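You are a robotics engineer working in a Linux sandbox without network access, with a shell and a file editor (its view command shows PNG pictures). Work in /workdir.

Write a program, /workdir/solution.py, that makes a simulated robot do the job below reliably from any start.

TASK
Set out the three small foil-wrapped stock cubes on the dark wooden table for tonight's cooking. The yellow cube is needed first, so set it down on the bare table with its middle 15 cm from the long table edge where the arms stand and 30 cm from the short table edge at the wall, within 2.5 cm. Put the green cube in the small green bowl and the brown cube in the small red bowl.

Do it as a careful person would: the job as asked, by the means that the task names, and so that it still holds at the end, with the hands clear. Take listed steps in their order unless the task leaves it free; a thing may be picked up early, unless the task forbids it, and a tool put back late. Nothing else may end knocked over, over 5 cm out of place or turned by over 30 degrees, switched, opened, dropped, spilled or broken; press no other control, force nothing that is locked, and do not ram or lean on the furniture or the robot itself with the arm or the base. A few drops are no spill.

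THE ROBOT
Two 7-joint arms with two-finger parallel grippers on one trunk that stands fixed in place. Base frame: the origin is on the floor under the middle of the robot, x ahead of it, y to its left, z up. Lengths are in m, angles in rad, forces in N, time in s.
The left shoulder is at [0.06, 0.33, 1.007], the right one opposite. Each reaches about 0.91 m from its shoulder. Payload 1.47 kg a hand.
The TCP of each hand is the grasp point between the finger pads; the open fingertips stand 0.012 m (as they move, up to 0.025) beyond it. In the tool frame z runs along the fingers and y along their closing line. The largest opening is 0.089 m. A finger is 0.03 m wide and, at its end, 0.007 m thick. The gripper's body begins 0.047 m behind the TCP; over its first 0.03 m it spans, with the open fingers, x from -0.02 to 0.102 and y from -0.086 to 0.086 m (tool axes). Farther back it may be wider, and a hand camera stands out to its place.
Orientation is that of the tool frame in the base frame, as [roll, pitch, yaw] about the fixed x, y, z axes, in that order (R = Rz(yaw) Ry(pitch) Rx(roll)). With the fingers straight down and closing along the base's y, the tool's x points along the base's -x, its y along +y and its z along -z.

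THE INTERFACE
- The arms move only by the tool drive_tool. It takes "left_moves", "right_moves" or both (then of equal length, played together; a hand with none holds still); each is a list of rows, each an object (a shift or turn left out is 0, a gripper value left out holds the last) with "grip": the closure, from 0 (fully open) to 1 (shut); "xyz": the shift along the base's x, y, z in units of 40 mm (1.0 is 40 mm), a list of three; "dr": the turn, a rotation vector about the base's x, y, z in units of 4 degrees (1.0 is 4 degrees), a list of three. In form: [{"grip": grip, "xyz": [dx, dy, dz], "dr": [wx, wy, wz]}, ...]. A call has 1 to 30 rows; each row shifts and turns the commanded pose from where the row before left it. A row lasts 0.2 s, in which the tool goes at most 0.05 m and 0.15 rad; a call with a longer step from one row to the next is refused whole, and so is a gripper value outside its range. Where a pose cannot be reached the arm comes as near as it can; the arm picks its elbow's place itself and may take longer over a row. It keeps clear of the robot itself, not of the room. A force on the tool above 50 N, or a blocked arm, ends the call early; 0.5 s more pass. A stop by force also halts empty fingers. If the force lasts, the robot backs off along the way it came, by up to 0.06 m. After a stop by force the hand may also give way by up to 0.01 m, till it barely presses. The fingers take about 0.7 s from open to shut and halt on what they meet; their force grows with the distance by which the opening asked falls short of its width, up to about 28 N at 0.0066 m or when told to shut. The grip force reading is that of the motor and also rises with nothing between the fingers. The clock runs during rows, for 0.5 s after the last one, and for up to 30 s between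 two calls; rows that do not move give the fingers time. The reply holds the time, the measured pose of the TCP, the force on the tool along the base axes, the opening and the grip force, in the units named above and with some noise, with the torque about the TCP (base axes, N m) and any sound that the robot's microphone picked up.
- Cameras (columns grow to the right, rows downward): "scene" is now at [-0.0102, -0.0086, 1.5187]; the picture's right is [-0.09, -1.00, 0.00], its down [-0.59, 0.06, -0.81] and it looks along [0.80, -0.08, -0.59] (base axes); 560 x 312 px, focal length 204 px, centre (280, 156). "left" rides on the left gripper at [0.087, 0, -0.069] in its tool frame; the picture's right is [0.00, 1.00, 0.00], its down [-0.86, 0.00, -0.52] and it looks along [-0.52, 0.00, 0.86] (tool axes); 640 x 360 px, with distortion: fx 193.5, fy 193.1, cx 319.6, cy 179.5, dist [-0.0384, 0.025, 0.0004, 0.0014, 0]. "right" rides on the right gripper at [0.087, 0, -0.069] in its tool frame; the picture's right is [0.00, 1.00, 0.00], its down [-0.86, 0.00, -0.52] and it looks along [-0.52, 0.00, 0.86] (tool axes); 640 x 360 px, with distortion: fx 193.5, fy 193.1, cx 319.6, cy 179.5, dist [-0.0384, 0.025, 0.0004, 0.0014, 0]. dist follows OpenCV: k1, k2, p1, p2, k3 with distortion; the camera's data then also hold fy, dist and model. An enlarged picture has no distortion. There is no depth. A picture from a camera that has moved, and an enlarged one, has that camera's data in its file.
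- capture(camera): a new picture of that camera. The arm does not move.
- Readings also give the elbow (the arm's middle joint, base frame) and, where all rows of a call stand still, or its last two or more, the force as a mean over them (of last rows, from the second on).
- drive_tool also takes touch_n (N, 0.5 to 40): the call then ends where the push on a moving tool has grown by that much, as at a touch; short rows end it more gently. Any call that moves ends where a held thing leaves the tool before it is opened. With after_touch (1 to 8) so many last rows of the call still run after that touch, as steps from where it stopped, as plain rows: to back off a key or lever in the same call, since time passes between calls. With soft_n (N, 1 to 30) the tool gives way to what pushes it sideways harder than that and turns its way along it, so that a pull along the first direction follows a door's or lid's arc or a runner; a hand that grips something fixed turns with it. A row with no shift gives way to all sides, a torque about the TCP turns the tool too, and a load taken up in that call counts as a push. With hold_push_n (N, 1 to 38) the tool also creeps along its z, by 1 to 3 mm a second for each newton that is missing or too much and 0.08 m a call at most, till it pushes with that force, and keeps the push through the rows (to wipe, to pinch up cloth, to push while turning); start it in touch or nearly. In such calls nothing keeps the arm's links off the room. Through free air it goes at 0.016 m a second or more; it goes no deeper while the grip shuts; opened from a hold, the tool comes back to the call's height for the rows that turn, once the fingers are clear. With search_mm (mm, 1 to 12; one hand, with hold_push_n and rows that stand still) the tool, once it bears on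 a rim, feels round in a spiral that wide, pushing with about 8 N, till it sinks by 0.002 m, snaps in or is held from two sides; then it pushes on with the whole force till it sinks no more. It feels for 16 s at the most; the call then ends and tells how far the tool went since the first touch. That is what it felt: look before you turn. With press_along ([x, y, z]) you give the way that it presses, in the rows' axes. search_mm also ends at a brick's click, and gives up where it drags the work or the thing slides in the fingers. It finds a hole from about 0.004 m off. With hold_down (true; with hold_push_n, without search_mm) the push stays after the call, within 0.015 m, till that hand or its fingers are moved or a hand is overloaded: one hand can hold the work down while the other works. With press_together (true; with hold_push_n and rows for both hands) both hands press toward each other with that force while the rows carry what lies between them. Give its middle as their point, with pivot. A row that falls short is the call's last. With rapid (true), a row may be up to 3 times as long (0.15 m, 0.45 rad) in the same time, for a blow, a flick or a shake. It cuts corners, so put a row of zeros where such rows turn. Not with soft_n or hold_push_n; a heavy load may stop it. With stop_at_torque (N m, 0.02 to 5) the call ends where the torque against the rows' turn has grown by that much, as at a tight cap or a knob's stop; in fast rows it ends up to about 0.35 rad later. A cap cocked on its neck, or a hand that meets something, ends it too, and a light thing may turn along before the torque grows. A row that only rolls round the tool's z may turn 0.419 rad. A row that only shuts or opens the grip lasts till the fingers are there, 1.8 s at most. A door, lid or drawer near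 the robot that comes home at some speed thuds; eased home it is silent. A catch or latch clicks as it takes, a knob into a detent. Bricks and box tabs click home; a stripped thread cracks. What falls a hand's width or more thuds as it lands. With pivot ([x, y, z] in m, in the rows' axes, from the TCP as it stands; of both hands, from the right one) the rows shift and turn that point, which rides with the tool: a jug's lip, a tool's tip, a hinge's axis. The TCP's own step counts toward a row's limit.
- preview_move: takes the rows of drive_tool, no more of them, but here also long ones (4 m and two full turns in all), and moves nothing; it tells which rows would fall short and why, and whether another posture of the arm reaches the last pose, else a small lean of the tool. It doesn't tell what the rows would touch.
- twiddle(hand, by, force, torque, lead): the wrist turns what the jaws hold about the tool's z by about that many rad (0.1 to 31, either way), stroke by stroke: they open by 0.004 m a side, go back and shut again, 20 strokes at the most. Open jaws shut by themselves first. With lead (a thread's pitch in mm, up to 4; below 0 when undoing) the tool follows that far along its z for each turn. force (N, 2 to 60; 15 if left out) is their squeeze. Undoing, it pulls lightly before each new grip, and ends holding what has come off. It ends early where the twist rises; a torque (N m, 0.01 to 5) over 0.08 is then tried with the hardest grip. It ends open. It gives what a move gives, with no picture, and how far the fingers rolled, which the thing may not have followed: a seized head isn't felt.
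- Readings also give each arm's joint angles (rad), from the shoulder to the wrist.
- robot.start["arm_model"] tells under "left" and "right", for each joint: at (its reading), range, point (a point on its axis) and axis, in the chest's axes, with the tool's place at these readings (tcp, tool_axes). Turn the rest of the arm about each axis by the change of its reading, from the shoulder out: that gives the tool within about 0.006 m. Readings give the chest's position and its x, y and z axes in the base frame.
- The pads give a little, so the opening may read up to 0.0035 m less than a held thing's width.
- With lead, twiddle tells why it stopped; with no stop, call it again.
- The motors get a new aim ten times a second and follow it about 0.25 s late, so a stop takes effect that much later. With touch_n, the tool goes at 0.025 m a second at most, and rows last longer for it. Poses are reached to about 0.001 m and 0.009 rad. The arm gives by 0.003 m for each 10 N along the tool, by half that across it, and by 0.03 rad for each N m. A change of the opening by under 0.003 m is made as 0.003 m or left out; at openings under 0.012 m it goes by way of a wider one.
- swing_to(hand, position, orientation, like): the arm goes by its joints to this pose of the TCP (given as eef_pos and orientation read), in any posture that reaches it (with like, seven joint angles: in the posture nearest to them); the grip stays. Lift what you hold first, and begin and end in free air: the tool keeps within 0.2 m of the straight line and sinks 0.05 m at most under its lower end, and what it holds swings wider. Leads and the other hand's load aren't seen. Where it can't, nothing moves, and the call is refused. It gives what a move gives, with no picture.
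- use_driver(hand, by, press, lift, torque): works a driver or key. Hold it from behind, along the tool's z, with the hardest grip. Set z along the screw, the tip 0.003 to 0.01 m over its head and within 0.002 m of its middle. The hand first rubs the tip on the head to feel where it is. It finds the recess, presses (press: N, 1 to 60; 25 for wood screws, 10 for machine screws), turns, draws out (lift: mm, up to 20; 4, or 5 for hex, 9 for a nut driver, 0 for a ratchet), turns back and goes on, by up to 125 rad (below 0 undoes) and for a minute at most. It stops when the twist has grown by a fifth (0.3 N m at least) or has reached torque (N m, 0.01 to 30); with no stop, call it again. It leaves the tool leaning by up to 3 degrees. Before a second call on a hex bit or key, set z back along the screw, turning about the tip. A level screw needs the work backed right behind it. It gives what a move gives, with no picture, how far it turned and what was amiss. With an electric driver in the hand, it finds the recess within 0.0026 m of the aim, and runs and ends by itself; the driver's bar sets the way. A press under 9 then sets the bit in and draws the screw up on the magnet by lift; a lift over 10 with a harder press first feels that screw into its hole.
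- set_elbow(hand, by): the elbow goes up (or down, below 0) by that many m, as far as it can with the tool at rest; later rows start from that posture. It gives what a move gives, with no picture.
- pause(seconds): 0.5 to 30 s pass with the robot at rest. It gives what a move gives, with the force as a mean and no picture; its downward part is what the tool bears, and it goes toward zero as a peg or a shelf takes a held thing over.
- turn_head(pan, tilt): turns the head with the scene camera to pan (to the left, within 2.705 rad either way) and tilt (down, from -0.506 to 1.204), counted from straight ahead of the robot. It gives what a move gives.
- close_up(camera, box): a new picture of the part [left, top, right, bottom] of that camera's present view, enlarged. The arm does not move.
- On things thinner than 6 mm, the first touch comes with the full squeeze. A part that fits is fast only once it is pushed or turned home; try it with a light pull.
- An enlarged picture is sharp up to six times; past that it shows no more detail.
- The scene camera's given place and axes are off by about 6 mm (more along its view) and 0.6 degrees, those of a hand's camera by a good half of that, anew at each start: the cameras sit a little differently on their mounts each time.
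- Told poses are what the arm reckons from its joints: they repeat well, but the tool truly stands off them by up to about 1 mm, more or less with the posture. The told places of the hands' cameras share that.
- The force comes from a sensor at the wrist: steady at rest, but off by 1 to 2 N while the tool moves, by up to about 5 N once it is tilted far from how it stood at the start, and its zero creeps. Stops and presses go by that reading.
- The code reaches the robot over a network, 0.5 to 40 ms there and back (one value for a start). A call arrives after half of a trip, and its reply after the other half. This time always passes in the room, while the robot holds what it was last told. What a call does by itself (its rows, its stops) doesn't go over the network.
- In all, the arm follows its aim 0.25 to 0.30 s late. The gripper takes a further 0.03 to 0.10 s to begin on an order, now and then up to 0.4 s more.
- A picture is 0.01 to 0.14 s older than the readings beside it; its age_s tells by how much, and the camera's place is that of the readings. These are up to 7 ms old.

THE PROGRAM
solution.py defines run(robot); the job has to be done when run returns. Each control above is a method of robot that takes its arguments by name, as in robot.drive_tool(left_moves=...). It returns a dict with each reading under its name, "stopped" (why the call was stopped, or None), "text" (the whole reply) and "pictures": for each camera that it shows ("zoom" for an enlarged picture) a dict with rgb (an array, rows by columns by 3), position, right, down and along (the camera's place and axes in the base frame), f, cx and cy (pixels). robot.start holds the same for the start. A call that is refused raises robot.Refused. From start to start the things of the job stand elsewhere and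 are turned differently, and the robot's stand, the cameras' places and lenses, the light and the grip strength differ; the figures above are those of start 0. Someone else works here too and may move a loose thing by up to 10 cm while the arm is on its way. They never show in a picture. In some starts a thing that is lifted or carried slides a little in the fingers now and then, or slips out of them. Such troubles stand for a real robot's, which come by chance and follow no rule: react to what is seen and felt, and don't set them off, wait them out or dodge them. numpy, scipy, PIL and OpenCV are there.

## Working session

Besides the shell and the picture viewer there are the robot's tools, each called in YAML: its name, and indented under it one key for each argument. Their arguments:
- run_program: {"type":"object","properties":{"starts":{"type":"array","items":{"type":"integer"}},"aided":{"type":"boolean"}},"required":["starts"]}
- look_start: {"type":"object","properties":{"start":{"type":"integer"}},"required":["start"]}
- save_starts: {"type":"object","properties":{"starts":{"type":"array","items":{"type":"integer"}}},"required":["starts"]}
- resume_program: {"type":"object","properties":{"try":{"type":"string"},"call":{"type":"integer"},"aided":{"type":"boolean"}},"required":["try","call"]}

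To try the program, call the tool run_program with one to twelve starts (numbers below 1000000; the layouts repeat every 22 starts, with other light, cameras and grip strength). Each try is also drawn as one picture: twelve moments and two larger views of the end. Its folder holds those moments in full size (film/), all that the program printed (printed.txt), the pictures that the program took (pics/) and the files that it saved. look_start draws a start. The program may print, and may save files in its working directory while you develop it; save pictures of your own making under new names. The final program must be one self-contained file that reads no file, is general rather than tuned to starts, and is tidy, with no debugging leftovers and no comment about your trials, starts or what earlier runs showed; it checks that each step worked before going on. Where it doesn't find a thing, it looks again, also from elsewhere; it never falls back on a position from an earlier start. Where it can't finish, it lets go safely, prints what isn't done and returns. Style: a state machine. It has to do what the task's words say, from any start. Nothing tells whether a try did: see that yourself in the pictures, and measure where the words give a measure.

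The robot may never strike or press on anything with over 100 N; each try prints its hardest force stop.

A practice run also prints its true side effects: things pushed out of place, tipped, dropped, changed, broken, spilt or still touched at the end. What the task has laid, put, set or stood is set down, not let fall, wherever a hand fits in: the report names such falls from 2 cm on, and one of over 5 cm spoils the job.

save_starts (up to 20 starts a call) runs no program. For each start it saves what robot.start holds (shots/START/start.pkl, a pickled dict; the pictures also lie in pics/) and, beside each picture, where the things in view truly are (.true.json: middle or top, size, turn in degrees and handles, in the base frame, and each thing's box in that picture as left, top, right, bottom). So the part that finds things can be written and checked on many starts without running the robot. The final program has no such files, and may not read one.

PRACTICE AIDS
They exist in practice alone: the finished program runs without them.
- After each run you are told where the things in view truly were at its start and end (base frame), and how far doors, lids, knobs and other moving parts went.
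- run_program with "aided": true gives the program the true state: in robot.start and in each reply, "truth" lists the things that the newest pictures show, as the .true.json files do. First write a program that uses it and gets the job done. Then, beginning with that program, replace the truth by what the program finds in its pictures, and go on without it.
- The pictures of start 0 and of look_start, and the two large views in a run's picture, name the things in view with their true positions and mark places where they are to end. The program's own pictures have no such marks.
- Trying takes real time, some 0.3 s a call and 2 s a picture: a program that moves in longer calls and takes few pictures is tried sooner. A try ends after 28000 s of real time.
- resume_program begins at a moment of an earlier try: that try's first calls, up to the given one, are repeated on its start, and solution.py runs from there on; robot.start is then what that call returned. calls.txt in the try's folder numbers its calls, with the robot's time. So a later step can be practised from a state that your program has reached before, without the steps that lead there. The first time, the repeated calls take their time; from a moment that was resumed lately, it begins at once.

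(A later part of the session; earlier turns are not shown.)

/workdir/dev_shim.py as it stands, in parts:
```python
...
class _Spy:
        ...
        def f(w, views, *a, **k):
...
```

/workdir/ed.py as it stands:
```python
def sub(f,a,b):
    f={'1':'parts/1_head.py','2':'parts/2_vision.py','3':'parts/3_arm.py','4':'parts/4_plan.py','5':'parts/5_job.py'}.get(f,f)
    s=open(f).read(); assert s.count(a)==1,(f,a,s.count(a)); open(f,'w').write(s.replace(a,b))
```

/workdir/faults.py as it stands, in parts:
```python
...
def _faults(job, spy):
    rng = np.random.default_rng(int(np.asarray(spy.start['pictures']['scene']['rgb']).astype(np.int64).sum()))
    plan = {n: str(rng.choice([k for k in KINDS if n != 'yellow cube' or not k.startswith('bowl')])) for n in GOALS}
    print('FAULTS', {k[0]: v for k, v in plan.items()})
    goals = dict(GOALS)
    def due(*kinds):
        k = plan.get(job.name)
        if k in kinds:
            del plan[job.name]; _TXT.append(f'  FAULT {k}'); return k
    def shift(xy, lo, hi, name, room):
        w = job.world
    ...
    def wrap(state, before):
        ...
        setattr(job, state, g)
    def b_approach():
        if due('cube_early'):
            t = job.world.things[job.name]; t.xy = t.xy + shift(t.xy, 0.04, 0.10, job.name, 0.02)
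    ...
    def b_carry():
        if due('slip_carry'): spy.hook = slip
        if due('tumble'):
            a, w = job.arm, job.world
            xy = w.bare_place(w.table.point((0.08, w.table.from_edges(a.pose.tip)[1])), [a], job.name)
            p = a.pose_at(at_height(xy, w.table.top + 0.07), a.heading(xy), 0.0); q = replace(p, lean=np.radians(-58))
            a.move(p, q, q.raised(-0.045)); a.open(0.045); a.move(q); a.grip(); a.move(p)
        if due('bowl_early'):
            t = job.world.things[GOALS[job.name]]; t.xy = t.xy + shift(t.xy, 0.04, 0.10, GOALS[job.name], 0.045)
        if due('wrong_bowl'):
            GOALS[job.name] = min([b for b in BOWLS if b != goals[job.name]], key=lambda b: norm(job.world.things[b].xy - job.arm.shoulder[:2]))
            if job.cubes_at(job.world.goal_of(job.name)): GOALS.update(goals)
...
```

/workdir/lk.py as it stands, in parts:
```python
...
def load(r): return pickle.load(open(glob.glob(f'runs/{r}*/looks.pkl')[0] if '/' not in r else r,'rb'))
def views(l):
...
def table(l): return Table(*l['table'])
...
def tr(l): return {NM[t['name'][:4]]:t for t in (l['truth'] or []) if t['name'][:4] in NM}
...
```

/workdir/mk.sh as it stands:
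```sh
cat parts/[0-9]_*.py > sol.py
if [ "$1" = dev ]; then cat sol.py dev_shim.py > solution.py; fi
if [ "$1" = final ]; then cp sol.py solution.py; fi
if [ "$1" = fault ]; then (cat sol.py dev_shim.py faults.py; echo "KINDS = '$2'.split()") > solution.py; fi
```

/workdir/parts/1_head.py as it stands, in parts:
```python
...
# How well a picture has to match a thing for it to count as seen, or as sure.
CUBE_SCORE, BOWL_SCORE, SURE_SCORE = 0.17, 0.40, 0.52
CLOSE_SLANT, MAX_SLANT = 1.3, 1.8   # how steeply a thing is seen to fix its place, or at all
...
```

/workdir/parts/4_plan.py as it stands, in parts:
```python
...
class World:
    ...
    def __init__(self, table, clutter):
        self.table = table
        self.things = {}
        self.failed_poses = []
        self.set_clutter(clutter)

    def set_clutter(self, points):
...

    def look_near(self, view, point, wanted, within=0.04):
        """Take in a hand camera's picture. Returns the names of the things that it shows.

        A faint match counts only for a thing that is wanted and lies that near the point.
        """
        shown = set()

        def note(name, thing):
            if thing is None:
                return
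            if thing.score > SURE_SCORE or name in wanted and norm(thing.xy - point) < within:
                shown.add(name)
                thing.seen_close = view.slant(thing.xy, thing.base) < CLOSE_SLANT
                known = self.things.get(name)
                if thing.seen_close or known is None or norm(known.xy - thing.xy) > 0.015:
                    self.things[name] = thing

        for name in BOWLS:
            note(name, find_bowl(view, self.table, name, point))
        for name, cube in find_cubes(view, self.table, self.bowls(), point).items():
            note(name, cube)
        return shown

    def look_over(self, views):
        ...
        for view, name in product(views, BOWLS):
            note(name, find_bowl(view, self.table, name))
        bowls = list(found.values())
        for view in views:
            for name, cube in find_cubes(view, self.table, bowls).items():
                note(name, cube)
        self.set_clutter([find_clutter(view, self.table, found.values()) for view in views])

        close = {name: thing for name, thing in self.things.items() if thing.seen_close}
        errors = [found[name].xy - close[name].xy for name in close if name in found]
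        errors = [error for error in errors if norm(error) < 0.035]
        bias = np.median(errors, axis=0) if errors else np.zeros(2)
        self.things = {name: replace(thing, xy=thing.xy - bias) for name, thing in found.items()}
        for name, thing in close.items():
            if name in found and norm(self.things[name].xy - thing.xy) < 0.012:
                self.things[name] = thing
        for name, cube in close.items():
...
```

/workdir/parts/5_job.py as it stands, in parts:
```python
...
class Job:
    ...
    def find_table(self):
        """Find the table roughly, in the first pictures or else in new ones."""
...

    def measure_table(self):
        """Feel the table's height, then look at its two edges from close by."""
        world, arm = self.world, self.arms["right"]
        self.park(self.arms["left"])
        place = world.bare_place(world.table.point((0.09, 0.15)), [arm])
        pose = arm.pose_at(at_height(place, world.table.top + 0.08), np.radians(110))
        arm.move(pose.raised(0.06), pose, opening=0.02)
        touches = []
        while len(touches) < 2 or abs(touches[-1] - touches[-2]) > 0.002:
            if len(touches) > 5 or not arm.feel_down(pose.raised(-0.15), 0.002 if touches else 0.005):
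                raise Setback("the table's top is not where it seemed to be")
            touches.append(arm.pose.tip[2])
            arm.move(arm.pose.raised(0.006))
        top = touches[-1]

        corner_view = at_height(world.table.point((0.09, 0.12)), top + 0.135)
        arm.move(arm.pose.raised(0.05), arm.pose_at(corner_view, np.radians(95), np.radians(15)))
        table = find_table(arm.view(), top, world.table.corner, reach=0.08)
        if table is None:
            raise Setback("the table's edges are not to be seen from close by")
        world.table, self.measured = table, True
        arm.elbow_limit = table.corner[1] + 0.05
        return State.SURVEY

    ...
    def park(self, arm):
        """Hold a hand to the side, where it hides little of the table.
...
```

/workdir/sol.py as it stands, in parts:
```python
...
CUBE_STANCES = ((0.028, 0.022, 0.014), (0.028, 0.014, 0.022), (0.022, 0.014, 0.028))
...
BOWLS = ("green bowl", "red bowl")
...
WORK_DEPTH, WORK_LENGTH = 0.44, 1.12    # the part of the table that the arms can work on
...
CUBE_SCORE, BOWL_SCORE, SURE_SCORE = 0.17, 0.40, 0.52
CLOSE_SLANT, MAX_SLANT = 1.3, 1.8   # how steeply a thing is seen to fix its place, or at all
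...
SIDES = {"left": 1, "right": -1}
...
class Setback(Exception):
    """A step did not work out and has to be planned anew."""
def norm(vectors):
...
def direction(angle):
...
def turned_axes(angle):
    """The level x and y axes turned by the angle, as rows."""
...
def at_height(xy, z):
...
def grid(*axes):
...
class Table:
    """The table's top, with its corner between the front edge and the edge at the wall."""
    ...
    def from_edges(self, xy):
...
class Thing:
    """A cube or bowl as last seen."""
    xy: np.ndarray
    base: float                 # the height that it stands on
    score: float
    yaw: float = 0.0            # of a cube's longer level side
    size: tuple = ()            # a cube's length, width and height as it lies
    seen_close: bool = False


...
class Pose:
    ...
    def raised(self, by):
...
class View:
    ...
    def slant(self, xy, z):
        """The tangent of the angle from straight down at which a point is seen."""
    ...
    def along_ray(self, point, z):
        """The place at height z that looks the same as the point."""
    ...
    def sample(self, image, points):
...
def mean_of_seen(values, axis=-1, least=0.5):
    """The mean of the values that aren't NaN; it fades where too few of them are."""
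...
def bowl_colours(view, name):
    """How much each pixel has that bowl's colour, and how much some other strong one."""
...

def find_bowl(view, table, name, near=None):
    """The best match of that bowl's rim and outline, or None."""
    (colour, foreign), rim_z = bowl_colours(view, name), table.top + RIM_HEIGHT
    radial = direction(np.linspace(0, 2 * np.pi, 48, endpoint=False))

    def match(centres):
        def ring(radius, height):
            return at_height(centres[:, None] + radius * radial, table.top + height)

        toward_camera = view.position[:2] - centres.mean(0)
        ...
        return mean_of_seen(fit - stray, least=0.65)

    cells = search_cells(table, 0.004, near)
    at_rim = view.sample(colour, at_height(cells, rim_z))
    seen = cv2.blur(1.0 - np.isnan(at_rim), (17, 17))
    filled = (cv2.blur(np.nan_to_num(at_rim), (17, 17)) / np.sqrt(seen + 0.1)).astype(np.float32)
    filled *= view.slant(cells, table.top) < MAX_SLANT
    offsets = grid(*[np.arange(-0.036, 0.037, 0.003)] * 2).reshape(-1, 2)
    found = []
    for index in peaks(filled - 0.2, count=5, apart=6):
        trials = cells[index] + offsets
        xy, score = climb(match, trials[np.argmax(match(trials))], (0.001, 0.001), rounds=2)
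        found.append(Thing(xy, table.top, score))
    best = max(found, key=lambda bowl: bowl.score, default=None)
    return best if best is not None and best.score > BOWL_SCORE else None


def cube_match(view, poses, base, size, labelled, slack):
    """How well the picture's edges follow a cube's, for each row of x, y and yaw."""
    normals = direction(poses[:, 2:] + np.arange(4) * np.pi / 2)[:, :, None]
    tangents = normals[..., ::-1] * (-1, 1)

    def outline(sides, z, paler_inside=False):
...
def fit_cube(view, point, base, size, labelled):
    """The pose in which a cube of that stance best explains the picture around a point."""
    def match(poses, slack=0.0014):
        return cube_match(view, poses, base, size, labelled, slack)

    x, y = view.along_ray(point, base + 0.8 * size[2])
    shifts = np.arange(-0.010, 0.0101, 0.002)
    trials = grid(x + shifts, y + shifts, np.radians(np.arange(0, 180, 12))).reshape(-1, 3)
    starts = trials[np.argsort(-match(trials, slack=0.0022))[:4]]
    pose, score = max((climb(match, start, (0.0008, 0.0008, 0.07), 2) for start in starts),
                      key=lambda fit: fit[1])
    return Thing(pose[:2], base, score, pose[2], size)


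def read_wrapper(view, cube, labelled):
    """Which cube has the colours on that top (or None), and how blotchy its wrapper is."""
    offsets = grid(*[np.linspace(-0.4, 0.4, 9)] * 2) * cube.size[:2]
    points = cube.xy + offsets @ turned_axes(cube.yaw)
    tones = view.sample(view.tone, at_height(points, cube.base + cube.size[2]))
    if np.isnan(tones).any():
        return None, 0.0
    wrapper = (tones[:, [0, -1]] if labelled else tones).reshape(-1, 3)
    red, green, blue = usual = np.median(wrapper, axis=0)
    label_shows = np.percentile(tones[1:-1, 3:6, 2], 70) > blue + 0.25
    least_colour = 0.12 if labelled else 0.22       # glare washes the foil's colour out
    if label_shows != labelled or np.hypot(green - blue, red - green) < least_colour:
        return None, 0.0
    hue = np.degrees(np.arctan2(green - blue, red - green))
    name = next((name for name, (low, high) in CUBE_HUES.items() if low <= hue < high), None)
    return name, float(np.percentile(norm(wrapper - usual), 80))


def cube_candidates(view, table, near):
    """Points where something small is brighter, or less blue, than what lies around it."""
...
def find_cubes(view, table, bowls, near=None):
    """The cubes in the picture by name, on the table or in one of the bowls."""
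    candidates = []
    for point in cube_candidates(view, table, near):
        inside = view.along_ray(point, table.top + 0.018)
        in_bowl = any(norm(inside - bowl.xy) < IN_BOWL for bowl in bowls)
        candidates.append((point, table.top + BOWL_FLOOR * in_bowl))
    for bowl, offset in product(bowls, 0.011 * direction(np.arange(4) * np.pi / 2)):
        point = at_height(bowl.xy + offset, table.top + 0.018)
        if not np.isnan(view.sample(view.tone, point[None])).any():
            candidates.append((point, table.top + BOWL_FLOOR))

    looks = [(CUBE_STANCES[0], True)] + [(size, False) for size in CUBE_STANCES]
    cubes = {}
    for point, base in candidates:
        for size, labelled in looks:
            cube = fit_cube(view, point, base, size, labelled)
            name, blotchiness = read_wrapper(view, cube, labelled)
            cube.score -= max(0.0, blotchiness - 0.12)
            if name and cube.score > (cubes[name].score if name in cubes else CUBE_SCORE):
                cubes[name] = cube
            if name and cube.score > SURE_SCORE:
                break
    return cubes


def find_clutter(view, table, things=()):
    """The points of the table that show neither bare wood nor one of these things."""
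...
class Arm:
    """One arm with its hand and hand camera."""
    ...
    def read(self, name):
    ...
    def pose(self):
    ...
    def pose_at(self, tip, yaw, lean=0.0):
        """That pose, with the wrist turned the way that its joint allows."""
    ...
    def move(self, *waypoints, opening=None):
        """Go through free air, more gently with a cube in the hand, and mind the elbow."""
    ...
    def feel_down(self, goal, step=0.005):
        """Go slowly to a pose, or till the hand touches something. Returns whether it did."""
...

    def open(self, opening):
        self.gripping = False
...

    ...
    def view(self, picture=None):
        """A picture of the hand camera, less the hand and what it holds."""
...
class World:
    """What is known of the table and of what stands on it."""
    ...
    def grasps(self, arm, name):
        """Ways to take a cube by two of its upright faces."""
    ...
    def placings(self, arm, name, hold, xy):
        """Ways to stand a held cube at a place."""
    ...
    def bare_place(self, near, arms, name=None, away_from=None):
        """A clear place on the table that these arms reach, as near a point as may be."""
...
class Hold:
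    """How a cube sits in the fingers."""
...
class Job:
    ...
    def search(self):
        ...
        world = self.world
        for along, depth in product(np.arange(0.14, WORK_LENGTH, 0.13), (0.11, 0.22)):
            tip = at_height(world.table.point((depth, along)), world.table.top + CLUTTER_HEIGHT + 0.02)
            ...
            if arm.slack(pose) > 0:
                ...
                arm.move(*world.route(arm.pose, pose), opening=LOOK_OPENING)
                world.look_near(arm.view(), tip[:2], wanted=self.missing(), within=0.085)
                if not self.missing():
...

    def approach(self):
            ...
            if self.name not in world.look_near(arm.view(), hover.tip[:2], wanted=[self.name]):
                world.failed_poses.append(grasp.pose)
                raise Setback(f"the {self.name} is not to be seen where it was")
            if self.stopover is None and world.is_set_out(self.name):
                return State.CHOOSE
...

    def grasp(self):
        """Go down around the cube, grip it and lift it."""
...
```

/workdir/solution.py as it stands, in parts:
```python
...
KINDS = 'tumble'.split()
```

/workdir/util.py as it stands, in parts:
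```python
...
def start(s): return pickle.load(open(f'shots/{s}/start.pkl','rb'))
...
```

View /workdir/pics/e6.png

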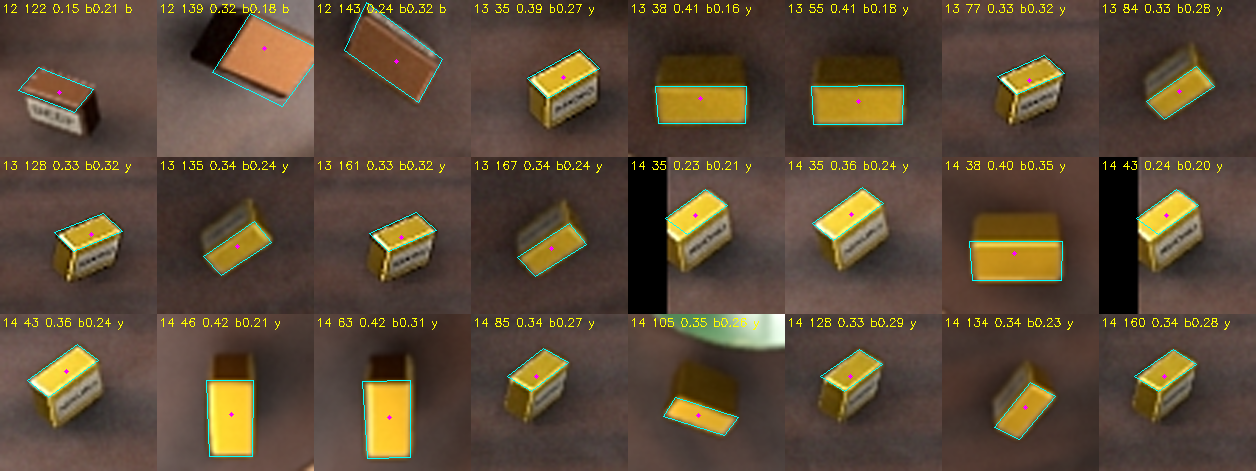

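```bash
cd /workdir && cat > vt7.py <<'E'
# all unlabelled fits with features, true (tumbled) vs false
from lk import *
import multiprocessing as mp
def feats(v,c,k):
    offsets = grid(*[np.linspace(-k, k, 9)] * 2) * c.size[:2]
    tones = v.sample(v.tone, at_height(c.xy + offsets @ turned_axes(c.yaw), c.base + c.size[2]))
    w=tones.reshape(-1,3); r,g,b=u=np.median(w,axis=0)
    return [np.percentile(norm(w-u),80),np.hypot(g-b,r-g),np.degrees(np.arctan2(g-b,r-g)),np.percentile(tones[1:-1, 3:6, 2], 70)-b]
def one(f):
    out=[]; L=load(f)
    for l in L:
        T=table(l); near=l['args'][0][0] if l['meth']=='look_near' else None
        TT=tr(l)
        for v in views(l):
            for p in cube_candidates(v,T,near):
                if near is not None and norm(p[:2]-near)>0.11: continue
                for size in CUBE_STANCES:
                    c=fit_cube(v,p,T.top,size,False)
                    if c.score<0.1: continue
                    t=min(TT.values(),key=lambda t:norm(c.xy-t['centre'][:2]),default=None)
                    d=norm(c.xy-t['centre'][:2]) if t else 1
                    z=t['centre'][2] if t else 0
                    kind='false' if d>0.04 else 'true' if d<0.022 and abs(z-0.91-size[2]/2)<0.001 and size[2]>0.015 else 'other'
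                    out.append((f[5:17],l['n'],l['meth'],kind,c.score,size[2],c.xy,feats(v,c,0.4),feats(v,c,0.28),T.from_edges(c.xy)[0],t and t['name'][:4]))
    return out
if __name__=='__main__':
    cv2.setNumThreads(1)
    R=sum(mp.Pool(2).map(one,sorted(glob.glob('runs/01[3678]*/looks.pkl')),1),[]); pickle.dump(R,open('R7.pkl','wb'))
E
time python3 vt7.py; cat > vt7b.py <<'E'
from lk import *
R=pickle.load(open('R7.pkl','rb'))
for k,free in ((7,0.12),(8,0.12),(8,0.08)):
    print('---',k,free)
    for meth in ('look_over','look_near'):
        S=[(r[4]-max(0,r[k][0]-free),r) for r in R if r[2]==meth and r[k][1]>0.22 and 15<r[k][2]<170 and r[k][3]<0.25]
        print(meth,'true',np.sort([s for s,r in S if r[3]=='true']).round(2))
        print('   false',[(round(s,2),int(r[k][2]),round(r[9],2),r[0][-3:]) for s,r in sorted([x for x in S if x[1][3]=='false'],key=lambda x:-x[0])[:7] for s in [float(s)] for r in [r[:9]+(float(r[9]),)]])
E
python3 vt7b.py
```

```text
--- 7 0.12
look_over true [-1.32 -1.04 -0.93 -0.76 -0.75 -0.72 -0.55 -0.54 -0.27 -0.13  0.06  0.13  0.13  0.14  0.16  0.18  0.19  0.24  0.24  0.24]
   false [(0.15, 136, 0.35, '105'), (0.15, 136, 0.35, '105'), (0.13, 135, 0.32, '9/l'), (0.12, 135, 0.32, '9/l'), (0.12, 136, 0.32, '9/l'), (0.12, 138, 0.34, '5/l'), (0.12, 79, 0.29, '131')]
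look_near true [-0.72 -0.35 -0.23 -0.23 -0.08 -0.01  0.01  0.05  0.06  0.15  0.17  0.17  0.21  0.22  0.23  0.24  0.33  0.36  0.37]
   false [(0.26, 55, 0.0, '12/'), (0.26, 54, 0.03, '11/'), (0.24, 57, 0.02, '0/l'), (0.22, 51, 0.01, '14/'), (0.22, 52, -0.0, '14/'), (0.21, 55, 0.01, '12/'), (0.21, 55, 0.0, '15/')]
--- 8 0.12
look_over true [-0.92 -0.89 -0.81 -0.71 -0.52 -0.51 -0.26 -0.22 -0.07  0.02  0.16  0.29  0.3   0.3   0.31  0.32  0.34  0.36  0.36  0.36]
   false [(0.24, 78, 0.29, '13/'), (0.24, 79, 0.29, '13/'), (0.24, 78, 0.29, '131'), (0.23, 39, 0.09, '13/'), (0.23, 79, 0.29, '13/'), (0.23, 78, 0.29, '13/'), (0.23, 79, 0.29, '5/l')]
look_near true [-0.7  -0.55 -0.07 -0.06  0.05  0.1   0.12  0.15  0.18  0.18  0.24  0.3   0.31  0.34  0.34  0.4   0.41  0.41  0.42  0.42]
   false [(0.26, 55, 0.0, '12/'), (0.26, 54, 0.03, '11/'), (0.25, 58, 0.02, '0/l'), (0.24, 51, 0.01, '14/'), (0.22, 51, -0.0, '14/'), (0.22, 53, 0.0, '15/'), (0.22, 53, 0.02, '11/')]
--- 8 0.08
look_over true [-0.96 -0.93 -0.85 -0.75 -0.56 -0.55 -0.3  -0.26 -0.11 -0.02  0.12  0.25  0.26  0.26  0.27  0.28  0.3   0.32  0.32  0.34]
   false [(0.21, 78, 0.29, '131'), (0.2, 78, 0.29, '13/'), (0.2, 39, 0.09, '13/'), (0.2, 79, 0.29, '13/'), (0.19, 79, 0.29, '5/l'), (0.19, 79, 0.29, '13/'), (0.19, 78, 0.29, '13/')]
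look_near true [-0.74 -0.59 -0.11 -0.1   0.01  0.06  0.08  0.11  0.14  0.14  0.2   0.26  0.27  0.3   0.3   0.4   0.41  0.41  0.42  0.42]
   false [(0.26, 55, 0.0, '12/'), (0.26, 54, 0.03, '11/'), (0.25, 58, 0.02, '0/l'), (0.24, 51, 0.01, '14/'), (0.22, 51, -0.0, '14/'), (0.21, 58, 0.01, '0/l'), (0.21, 56, 0.01, '12/')]
real	2m17.383s
user	4m12.151s
sys	0m0.699s
```

```bash
cd /workdir && python3 - <<'E'
from ed import sub
sub('1','''    """A cube or bowl as last seen."""
    xy: np.ndarray''','''    """A cube or bowl as it was seen."""
    name: str
    xy: np.ndarray''')
sub('2','''    """The best match of that bowl's rim and outline, or None."""''','''    """The places that match that bowl's rim and outline."""''')
sub('2','def find_bowl(view, table, name, near=None):','def find_bowl(view, table, name, near):')
sub('2','''        found.append(Thing(xy, table.top, score))
    best = max(found, key=lambda bowl: bowl.score, default=None)
    return best if best is not None and best.score > BOWL_SCORE else None
''','''        if score > BOWL_SCORE:
            found.append(Thing(name, xy, table.top, score))
    return found


def find_bowls(view, table, near=None):
    return [bowl for name in BOWLS for bowl in find_bowl(view, table, name, near)]
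''')
sub('2','return Thing(pose[:2], base, score, pose[2], size)','return Thing(None, pose[:2], base, score, pose[2], size)')
sub('2','''    offsets = grid(*[np.linspace(-0.4, 0.4, 9)] * 2) * cube.size[:2]
''','''    offsets = grid(*[np.linspace(-1, 1, 9)] * 2) * cube.size[:2] * (0.4 if labelled else 0.28)
''')
sub('2','''    """The cubes in the picture by name, on the table or in one of the bowls."""''','''    """The places on the table, or in one of the bowls, that match a cube."""''')
sub('2','''    cubes = {}
    for point, base in candidates:
        for size, labelled in looks:
            cube = fit_cube(view, point, base, size, labelled)
            name, blotchiness = read_wrapper(view, cube, labelled)
            cube.score -= max(0.0, blotchiness - 0.12)
            if name and cube.score > (cubes[name].score if name in cubes else CUBE_SCORE):
                cubes[name] = cube
            if name and cube.score > SURE_SCORE:
                break
    return cubes
''','''    found = []
    for point, base in candidates:
        for size, labelled in looks:
            cube = fit_cube(view, point, base, size, labelled)
            cube.name, blotchiness = read_wrapper(view, cube, labelled)
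            behind = view.along_ray(at_height(cube.xy, base + size[2]), table.top)
            may_be_floor = table.from_edges(behind).min() < 0.002
            cube.score -= max(0.0, blotchiness - 0.10) + 0.25 * may_be_floor
            if cube.name and cube.score > CUBE_SCORE:
                found.append(cube)
                if cube.score > SURE_SCORE:
                    break
    return found
''')
s=open('parts/4_plan.py').read()
a=s.index('    def look_near(self'); b=s.index('        close = {name: thing')
s=s[:a]+'''    def best_of(self, matches):
        """The best match for each name, but no faint one where two close looks found nothing."""
        def disproved(thing):
            return sum(norm(thing.xy - place) < 0.025 for place in self.empty_places) > 1

        return {thing.name: thing for thing in sorted(matches, key=lambda thing: thing.score)
                if thing.score > SURE_SCORE or not disproved(thing)}

    def look_near(self, view, point, wanted, within=0.04):
        """Take in a hand camera's picture. Returns the names of the things that it shows.

        A faint match counts only for a thing that is wanted and lies that near the point.
        """
        def note(matches):
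            shown = self.best_of(thing for thing in matches if thing.score > SURE_SCORE
                                 or thing.name in wanted and norm(thing.xy - point) < within)
            for name, thing in shown.items():
                thing.seen_close = view.slant(thing.xy, thing.base) < CLOSE_SLANT
                known = self.things.get(name)
                if thing.seen_close or known is None or norm(known.xy - thing.xy) > 0.015:
                    self.things[name] = thing
            return set(shown)

        bowls = note(find_bowls(view, self.table, point))
        return bowls | note(find_cubes(view, self.table, self.bowls(), point))

    def look_over(self, views):
        """Take in the scene camera's pictures of the whole table.

        What still stands where it was seen from close by keeps that truer place.
        """
        bowls = self.best_of(bowl for view in views for bowl in find_bowls(view, self.table))
        cubes = self.best_of(cube for view in views
                             for cube in find_cubes(view, self.table, bowls.values()))
        found = {**bowls, **cubes}
        self.set_clutter([find_clutter(view, self.table, found.values()) for view in views])

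'''+s[b:]
s=s.replace('''        self.failed_poses = []
''','''        self.failed_poses = []      # where a hand didn't get on
        self.empty_places = []      # where a cube was expected but not seen
''')
open('parts/4_plan.py','w').write(s)
sub('5','''                world.failed_poses.append(grasp.pose)
                raise Setback(f"the {self.name} is not''','''                world.failed_poses.append(grasp.pose)
                world.empty_places.append(world.things[self.name].xy)
                raise Setback(f"the {self.name} is not''')
sub('5','within=0.085','within=0.15')
sub('5','np.arange(0.14, WORK_LENGTH, 0.13), (0.11, 0.22)','np.arange(0.14, WORK_LENGTH, 0.15), (0.11, 0.22)')
E
sh mk.sh fault "tumble"; cat > vt6.py <<'E'
from lk import *
import multiprocessing as mp
def one(f):
    out=[]; L=load(f); sol.CUBE_SCORE=0.12
    for l in L:
        T=table(l); near=l['args'][0][0] if l['meth']=='look_near' else None; TT=tr(l)
        for v in views(l):
            B=[b for b in find_bowls(v,T,near) if b.score>0.47]
            C=sol.find_cubes(v,T,B,near)
            for c in C:
                d=min([norm(c.xy-t['centre'][:2]) for t in TT.values()],default=1)
                if d>0.04 and (near is None or norm(c.xy-near)<0.15): out.append(('false',c.score,f[5:17],l['n'],l['meth'],c.name,T.from_edges(c.xy).round(2),c.size[2]))
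            for n,t in TT.items():
                p=np.array(t['centre'])
                if (near is None or norm(near-p[:2])<0.04) and not l['holding'] and not np.isnan(v.sample(v.tone,p[None]+grid([-.02,.02],[-.02,.02],[0]).reshape(-1,3))).any():
                    s=max([c.score for c in C if c.name==n and norm(c.xy-p[:2])<0.03],default=0)
                    if s<0.45: out.append(('true',s,f[5:17],l['n'],l['meth'],n,T.from_edges(p).round(2),p[2]))
    return out
if __name__=='__main__':
    cv2.setNumThreads(1)
    R=sum(mp.Pool(2).map(one,sorted(glob.glob(sys.argv[1])),1),[]); pickle.dump(R,open('R6.pkl','wb'))
    for r in sorted([r for r in R if r[0]=='false'],key=lambda r:-r[1])[:10]: print('F %.2f'%r[1],*r[2:])
    for r in sorted([r for r in R if r[0]=='true'],key=lambda r:r[1])[:14]: print('T %.2f'%r[1],*r[2:])
E
time python3 vt6.py 'runs/01[678]*/looks.pkl'
```

```text
F 0.34 018_start12/ 157 look_near brown cube [0.31 1.  ] 0.014
F 0.23 017_start7/l 65 look_near yellow cube [0.28 0.48] 0.022
F 0.23 017_start8/l 16 look_near yellow cube [0.29 0.48] 0.014
F 0.22 018_start13/ 13 look_over yellow cube [0.29 0.49] 0.014
F 0.22 018_start13/ 128 look_over yellow cube [0.29 0.49] 0.014
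F 0.21 016_start5/l 57 look_over yellow cube [0.29 0.49] 0.014
F 0.21 018_start13/ 77 look_over yellow cube [0.29 0.49] 0.014
F 0.21 018_start13/ 161 look_over yellow cube [0.29 0.49] 0.014
F 0.21 018_start13/ 35 look_over yellow cube [0.29 0.49] 0.014
F 0.20 016_start5/l 147 look_over yellow cube [0.29 0.49] 0.014
T 0.00 016_start5/l 44 look_near yellow cube [0.16 0.41] 0.917
T 0.00 016_start5/l 52 look_near yellow cube [0.16 0.41] 0.917
T 0.00 018_start12/ 122 look_over brown cube [0.05 0.66] 0.921
T 0.21 017_start10/ 120 look_over green cube [0.32 0.33] 0.923
T 0.22 016_start4/l 96 look_over brown cube [0.23 0.59] 0.923
T 0.27 018_start13/ 128 look_over yellow cube [0.15 0.3 ] 0.921
T 0.28 018_start14/ 160 look_over yellow cube [0.15 0.3 ] 0.921
T 0.28 018_start13/ 77 look_over yellow cube [0.15 0.3 ] 0.921
T 0.29 018_start13/ 161 look_over yellow cube [0.15 0.3 ] 0.921
T 0.30 018_start14/ 128 look_over yellow cube [0.15 0.3 ] 0.921
T 0.30 016_start4/l 96 look_over brown cube [0.23 0.59] 0.923
T 0.32 018_start14/ 85 look_over yellow cube [0.15 0.3 ] 0.921
T 0.34 018_start13/ 35 look_over yellow cube [0.05 0.48] 0.921
T 0.34 016_start3/l 89 look_over brown cube [0.1  0.68] 0.917
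real	4m28.160s
user	8m42.765s
sys	0m0.499s
```

```bash
cd /workdir && cat > vt8.py <<'E'
from lk import *
import multiprocessing as mp
def ringf(v,T,c,r):
    own,foreign=bowl_colours(v,'green bowl')
    mid=v.along_ray(at_height(c.xy,c.base+c.size[2]/2),T.top)
    ring=at_height(mid+r*direction(np.linspace(0,2*np.pi,24,endpoint=False)),T.top)
    return float(mean_of_seen(v.sample(own+foreign,ring)))
def one(f):
    out=[]; L=load(f); sol.CUBE_SCORE=0.14
    for l in L:
        T=table(l); near=l['args'][0][0] if l['meth']=='look_near' else None; TT=tr(l)
        for v in views(l):
            B=[b for b in find_bowls(v,T,near) if b.score>0.47]
            for c in sol.find_cubes(v,T,B,near):
                d=min([norm(c.xy-t['centre'][:2]) for t in TT.values()],default=1)
                if c.base==T.top: out.append((d>0.04,c.score,ringf(v,T,c,0.03),ringf(v,T,c,0.04),f[5:17],l['n'],l['meth'],c.name,T.from_edges(c.xy).round(2),c.size[2],d))
    return out
if __name__=='__main__':
    cv2.setNumThreads(1)
    R=sum(mp.Pool(2).map(one,sorted(glob.glob(sys.argv[1])),1),[]); pickle.dump(R,open('R8.pkl','wb'))
    for r in sorted([r for r in R if r[0] and r[1]<0.5],key=lambda r:-r[1])[:16]: print('F %.2f %.2f %.2f'%r[1:4],*r[4:10])
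    for r in sorted([r for r in R if r[-1]<0.015],key=lambda r:-r[2])[:8]: print('T %.2f %.2f %.2f'%r[1:4],*r[4:10])
E
time python3 vt8.py 'runs/01[68]*[245]/looks.pkl'
```

```text
F 0.34 0.00 0.00 018_start12/ 157 look_near brown cube [0.31 1.  ] 0.014
F 0.21 0.20 0.14 016_start5/l 57 look_over yellow cube [0.29 0.49] 0.014
F 0.20 0.20 0.14 016_start5/l 147 look_over yellow cube [0.29 0.49] 0.014
F 0.20 0.20 0.14 016_start5/l 49 look_over yellow cube [0.29 0.49] 0.014
F 0.20 0.20 0.14 016_start5/l 122 look_over yellow cube [0.29 0.49] 0.014
F 0.19 0.20 0.14 016_start5/l 40 look_over yellow cube [0.29 0.49] 0.014
F 0.19 0.25 0.18 018_start15/ 35 look_over yellow cube [0.29 0.49] 0.014
F 0.19 0.21 0.14 016_start5/l 13 look_over yellow cube [0.29 0.49] 0.014
F 0.19 0.20 0.14 016_start5/l 29 look_over yellow cube [0.29 0.49] 0.014
F 0.19 0.37 0.33 018_start15/ 119 look_over yellow cube [0.29 0.49] 0.014
F 0.19 0.42 0.30 016_start4/l 52 look_near yellow cube [0.28 0.42] 0.014
F 0.18 0.00 0.00 018_start12/ 153 look_near brown cube [0.33 1.02] 0.028
F 0.18 0.00 0.00 016_start2/l 76 look_near brown cube [0.12 0.58] 0.028
F 0.18 0.54 0.47 016_start5/l 69 look_near green cube [0.21 0.43] 0.022
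F 0.18 0.37 0.33 018_start15/ 35 look_over yellow cube [0.29 0.49] 0.014
F 0.18 0.00 0.00 018_start12/ 122 look_over brown cube [0.41 1.03] 0.014
T 0.54 0.33 0.36 018_start15/ 46 look_near green cube [0.04 0.4 ] 0.014
T 0.70 0.28 0.37 018_start15/ 55 look_near green cube [0.04 0.4 ] 0.014
T 0.82 0.25 0.25 016_start4/l 41 look_near yellow cube [0.15 0.3 ] 0.014
T 0.21 0.17 0.19 018_start14/ 105 look_near yellow cube [0.15 0.31] 0.028
T 0.86 0.15 0.23 016_start5/l 61 look_near yellow cube [0.16 0.42] 0.014
T 0.82 0.14 0.24 016_start5/l 32 look_near yellow cube [0.16 0.42] 0.014
T 0.72 0.12 0.23 016_start5/l 29 look_over yellow cube [0.16 0.42] 0.014
T 0.84 0.12 0.12 016_start5/l 57 look_over green cube [0.12 0.4 ] 0.014
real	1m54.729s
user	3m39.016s
sys	0m0.241s
```

```bash
cd /workdir && sed -i 's/SURE_SCORE = 0.17, 0.40, 0.52/SURE_SCORE = 0.23, 0.40, 0.52/' parts/1_head.py && sh mk.sh fault "tumble" && grep -n "SURE_SCORE =" solution.py
```

```text
39:CUBE_SCORE, BOWL_SCORE, SURE_SCORE = 0.23, 0.40, 0.52
```

run_program:
  starts: [12,16,18,20]
  aided: true

```text
start 12: the program ran to its end; ended at 245 s after 164 calls; force stops 0; side effects: none; picture: runs/019_start12/film.png
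truly, at the start (base frame, m): chicken stock cube middle [0.539, 0.083, 0.917], turned 108.0 degrees; edge of the table top [0.59, -0.2, 0.91], turned 180.0 degrees; vegetable stock cube middle [0.466, 0.015, 0.917], turned -48.0 degrees; bowl top [0.651, 0.014, 0.916], turned 34.0 degrees; beef stock cube middle [0.667, 0.235, 0.917], turned -123.0 degrees; bowl top [0.586, 0.247, 0.916], turned -95.0 degrees; prep bowl middle [0.586, 0.247, 0.931], turned -95.0 degrees; prep bowl middle [0.651, 0.014, 0.931], turned 34.0 degrees
truly, at the end (base frame, m): chicken stock cube middle [0.598, -0.198, 0.917], turned 45.0 degrees; edge of the table top [0.59, -0.2, 0.91], turned 180.0 degrees; vegetable stock cube middle [0.643, 0.009, 0.923], turned -164.0 degrees; bowl top [0.648, 0.012, 0.916], turned 35.0 degrees; beef stock cube middle [0.584, 0.241, 0.927], turned -118.0 degrees; bowl top [0.586, 0.245, 0.916], turned -93.0 degrees; prep bowl middle [0.586, 0.245, 0.931], turned -93.0 degrees; orange half middle [0.85, -0.413, 0.932], turned -180.0 degrees; orange half middle [0.85, -0.348, 0.932], turned -180.0 degrees; fruit plate middle [0.85, -0.38, 0.918], turned -154.0 degrees; dark roast coffee pod middle [0.74, 0.51, 0.932], turned 180.0 degrees; prep bowl middle [0.648, 0.012, 0.931], turned 35.0 degrees; sponge middle [0.77, -0.05, 0.926]
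FAULTS {'y': 'tumble', 'g': 'tumble', 'b': 'tumble'}
CARRY: the yellow cube slipped out of the fingers
CARRY: the green cube slipped out of the fingers
CARRY: the brown cube slipped out of the fingers
Done: the yellow cube is on its spot.
Done: the green cube is in the green bowl.
Done: the brown cube is in the red bowl.

start 16: the program ran to its end; ended at 207 s after 145 calls; force stops 0; side effects: none; picture: runs/019_start16/film.png
truly, at the start (base frame, m): chicken stock cube middle [0.478, 0.072, 0.917], turned -55.0 degrees; edge of the table top [0.59, -0.2, 0.91], turned 180.0 degrees; vegetable stock cube middle [0.533, -0.122, 0.917], turned 172.0 degrees; bowl top [0.576, -0.019, 0.916], turned -20.0 degrees; beef stock cube middle [0.481, 0.139, 0.917], turned 41.0 degrees; bowl top [0.596, 0.217, 0.916], turned 167.0 degrees; prep bowl middle [0.576, -0.019, 0.931], turned -20.0 degrees; prep bowl middle [0.596, 0.217, 0.931], turned 167.0 degrees
truly, at the end (base frame, m): chicken stock cube middle [0.595, -0.198, 0.917], turned -135.0 degrees; edge of the table top [0.59, -0.2, 0.91], turned 180.0 degrees; vegetable stock cube middle [0.582, -0.015, 0.923], turned -149.0 degrees; bowl top [0.577, -0.018, 0.916], turned -20.0 degrees; beef stock cube middle [0.598, 0.214, 0.923], turned 150.0 degrees; bowl top [0.596, 0.217, 0.916], turned 167.0 degrees; orange half middle [0.85, -0.413, 0.932], turned -180.0 degrees; orange half middle [0.85, -0.348, 0.932], turned -180.0 degrees; fruit plate middle [0.85, -0.38, 0.918], turned -154.0 degrees; prep bowl middle [0.596, 0.217, 0.931], turned 167.0 degrees; prep bowl middle [0.577, -0.018, 0.931], turned -20.0 degrees; dark roast coffee pod middle [0.74, 0.51, 0.932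], turned 180.0 degrees; sponge middle [0.77, -0.05, 0.926]
truly, parts that move: twine drawer slides from 0 (shut) to 98 (open) mm: 0 at the start, 0 to 0 on the way, 0 at the end
FAULTS {'y': 'tumble', 'g': 'tumble', 'b': 'tumble'}
CARRY: the yellow cube slipped out of the fingers
CARRY: the green cube slipped out of the fingers
CARRY: the brown cube slipped out of the fingers
Done: the yellow cube is on its spot.
Done: the green cube is in the green bowl.
Done: the brown cube is in the red bowl.

start 18: the program ran to its end; ended at 216 s after 152 calls; force stops 0; side effects: none; picture: runs/019_start18/film.png
truly, at the start (base frame, m): chicken stock cube middle [0.508, 0.03, 0.917], turned -153.0 degrees; edge of the table top [0.59, -0.2, 0.91], turned 180.0 degrees; vegetable stock cube middle [0.466, -0.043, 0.917], turned 120.0 degrees; bowl top [0.517, 0.12, 0.916], turned 35.0 degrees; beef stock cube middle [0.626, 0.212, 0.917], turned 65.0 degrees; bowl top [0.634, -0.044, 0.916], turned 67.0 degrees; prep bowl middle [0.517, 0.12, 0.931], turned 35.0 degrees; prep bowl middle [0.634, -0.044, 0.931], turned 67.0 degrees
truly, at the end (base frame, m): chicken stock cube middle [0.601, -0.192, 0.917], turned 120.0 degrees; edge of the table top [0.59, -0.2, 0.91], turned 180.0 degrees; vegetable stock cube middle [0.525, 0.117, 0.923], turned -151.0 degrees; bowl top [0.519, 0.119, 0.916], turned 33.0 degrees; beef stock cube middle [0.638, -0.046, 0.923], turned 119.0 degrees; bowl top [0.634, -0.044, 0.916], turned 67.0 degrees; orange half middle [0.85, -0.413, 0.932], turned -180.0 degrees; orange half middle [0.85, -0.348, 0.932], turned -180.0 degrees; fruit plate middle [0.85, -0.38, 0.918], turned -154.0 degrees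; prep bowl middle [0.634, -0.044, 0.931], turned 67.0 degrees; prep bowl middle [0.519, 0.119, 0.931], turned 33.0 degrees; dark roast coffee pod middle [0.74, 0.51, 0.932], turned 180.0 degrees; sponge middle [0.77, -0.05, 0.926]
truly, parts that move: ceiling light switch rocker turns from -7 (shut) to 7 (open) degrees: 7 at the start, 7 to 7 on the way, 7 at the end
FAULTS {'y': 'tumble', 'g': 'tumble', 'b': 'tumble'}
CARRY: the yellow cube slipped out of the fingers
CARRY: the green cube slipped out of the fingers
CARRY: the brown cube slipped out of the fingers
Done: the yellow cube is on its spot.
Done: the green cube is in the green bowl.
Done: the brown cube is in the red bowl.

start 20: the program ran to its end; ended at 211 s after 145 calls; force stops 0; side effects: none; picture: runs/019_start20/film.png
truly, at the start (base frame, m): chicken stock cube middle [0.539, -0.012, 0.917], turned 81.0 degrees; edge of the table top [0.59, -0.2, 0.91], turned -180.0 degrees; vegetable stock cube middle [0.476, -0.096, 0.917], turned -27.0 degrees; bowl top [0.641, -0.123, 0.916], turned 6.0 degrees; beef stock cube middle [0.579, 0.115, 0.917], turned 83.0 degrees; bowl top [0.687, 0.1, 0.916], turned 40.0 degrees; prep bowl middle [0.687, 0.1, 0.931], turned 40.0 degrees; prep bowl middle [0.641, -0.123, 0.931], turned 6.0 degrees
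truly, at the end (base frame, m): chicken stock cube middle [0.598, -0.198, 0.917], turned 30.0 degrees; edge of the table top [0.59, -0.2, 0.91], turned -180.0 degrees; vegetable stock cube middle [0.644, -0.126, 0.923], turned -16.0 degrees; bowl top [0.643, -0.124, 0.916], turned 6.0 degrees; beef stock cube middle [0.684, 0.098, 0.923], turned 89.0 degrees; bowl top [0.686, 0.1, 0.916], turned 39.0 degrees; prep bowl middle [0.643, -0.124, 0.931], turned 6.0 degrees; orange half middle [0.85, -0.413, 0.932], turned -180.0 degrees; orange half middle [0.85, -0.347, 0.932], turned -180.0 degrees; fruit plate middle [0.85, -0.38, 0.918], turned -154.0 degrees; dark roast coffee pod middle [0.74, 0.51, 0.932], turned 180.0 degrees; sponge middle [0.77, -0.05, 0.926]
FAULTS {'y': 'tumble', 'g': 'tumble', 'b': 'tumble'}
CARRY: the yellow cube slipped out of the fingers
CARRY: the green cube slipped out of the fingers
CARRY: the brown cube slipped out of the fingers
Done: the yellow cube is on its spot.
Done: the green cube is in the green bowl.
Done: the brown cube is in the red bowl.
```

```bash
cd /workdir && sh mk.sh && cat > mc.py <<'E'
from lk import *
class R: start=pickle.load(open('shots/0/start.pkl','rb'))
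arms={s:Arm(R,s) for s in SIDES}
T=Table(0.91,np.array([0.5,-0.5]),0.0)
print('cube reach by distance from the left shoulder: worst/median cost over yaws, share unreachable')
for d in (0.66,0.70,0.73,0.75,0.77,0.79,0.81):
    cs=[];ps=[]
    for yaw in np.radians(np.arange(0,180,12)):
        w=World(T,[np.array([[5,5.]])]); xy=arms['left'].shoulder[:2]+d*direction(-0.45)
        w.things['brown cube']=Thing('brown cube',xy,0.91,1,yaw,CUBE_STANCES[0])
        g=w.grasps(arms['left'],'brown cube'); cs.append(g[0].cost if g else np.inf)
    w=World(T,[np.array([[5,5.]])]); w.things['red bowl']=Thing('red bowl',xy,0.91,1)
    p=w.placings(arms['left'],'brown cube',Hold(np.array([0,0,-0.004]),0.022,0),xy)
    print(d,np.round(np.percentile(np.minimum(cs,99),[50,100]),1),np.mean(np.isinf(cs)).round(2),'| bowl',p and (round(p[0].cost,1),np.degrees([p[0].pose.yaw,p[0].pose.lean]).round()))
E
python3 mc.py
```

```text
cube reach by distance from the left shoulder: worst/median cost over yaws, share unreachable
0.66 [0.8 1.7] 0.0 | bowl (np.float64(2.5), array([-180.,    0.]))
0.7 [1.9 3.2] 0.0 | bowl (np.float64(2.9), array([-180.,   10.]))
0.73 [2.6 3.7] 0.0 | bowl (np.float64(3.6), array([-180.,   17.]))
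0.75 [3.2 4.1] 0.0 | bowl (np.float64(4.1), array([-180.,   24.]))
0.77 [4.1 6. ] 0.0 | bowl (np.float64(4.8), array([-180.,   24.]))
0.79 [ 5. 99.] 0.2 | bowl (np.float64(5.8), array([-180.,   30.]))
0.81 [99. 99.] 0.53 | bowl (np.float64(8.7), array([-30., -32.]))
```

```bash
cd /workdir && python3 - <<'E'
from ed import sub
s=open('parts/5_job.py').read()
a=s.index('    def measure_table(self'); b=s.index('        table = find_table(arm.view()')
s=s[:a]+'''    def measure_table(self):
        """Feel the table's height at two places, then look at its edges from close by."""
        world, arm = self.world, self.arms["right"]
        self.park(self.arms["left"])
        first = world.bare_place(world.table.point((0.08, 0.15)), [arm])
        second = world.bare_place(world.table.point((0.14, 0.12)), [arm], away_from=first)
        pose = arm.pose_at(at_height(first, world.table.top + 0.08), np.radians(110))
        arm.move(pose.raised(0.06), pose, opening=0.02)
        rough_top = arm.feel_height(step=0.005)
        arm.move(replace(pose, tip=at_height(second, arm.pose.tip[2])))
        top = arm.feel_height(step=0.002)
        if abs(top - rough_top) > 0.004:
            raise Setback("the fingers met something other than the table")

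        corner_view = at_height(world.table.point((0.09, 0.12)), top + 0.135)
        arm.move(arm.pose.raised(0.03), arm.pose_at(corner_view, np.radians(95), np.radians(15)))
'''+s[b:]
open('parts/5_job.py','w').write(s)
sub('3','''    def open(self''','''    def feel_height(self, step):
        """The height of what lies under the fingers, by a touch. They end a little over it."""
        if not self.feel_down(self.pose.raised(-30 * step), step):
            raise Setback("there is nothing under the fingers")
        height = self.pose.tip[2]
        self.move(self.pose.raised(0.02))
        return height

    def open(self''')
sub('faults.py','''    def b_approach():
''','''    def b_measure():
        if 'table' in KINDS and job.setbacks < int(rng.integers(1, 4)): raise Setback('FAULT table')
    wrap('measure_table', b_measure)
    def b_approach():
        if due('far'):
            w = job.world; side = 'right' if job.name == 'brown cube' else 'left'; a = job.arms[side]
            if w.grasps(a, job.name):
                job.arm = a; job.stopover = w.bare_place(np.array([0.55, 0.52 if side == 'left' else -0.38]), [a], job.name)
''')
sub('faults.py','''        if due('tumble'):''','''        if job.name == 'brown cube' and due('quit'): job.setbacks = 99; raise Setback('FAULT quit')
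        if due('tumble'):''')
sub('faults.py',"if n != 'yellow cube' or not k.startswith('bowl')","if k != 'table' and (n != 'yellow cube' or not k.startswith('bowl')) and (k != 'quit' or n == 'brown cube')")
E
sh mk.sh fault "far table quit"; python3 -c "import solution"
```

```text
(no output)
```

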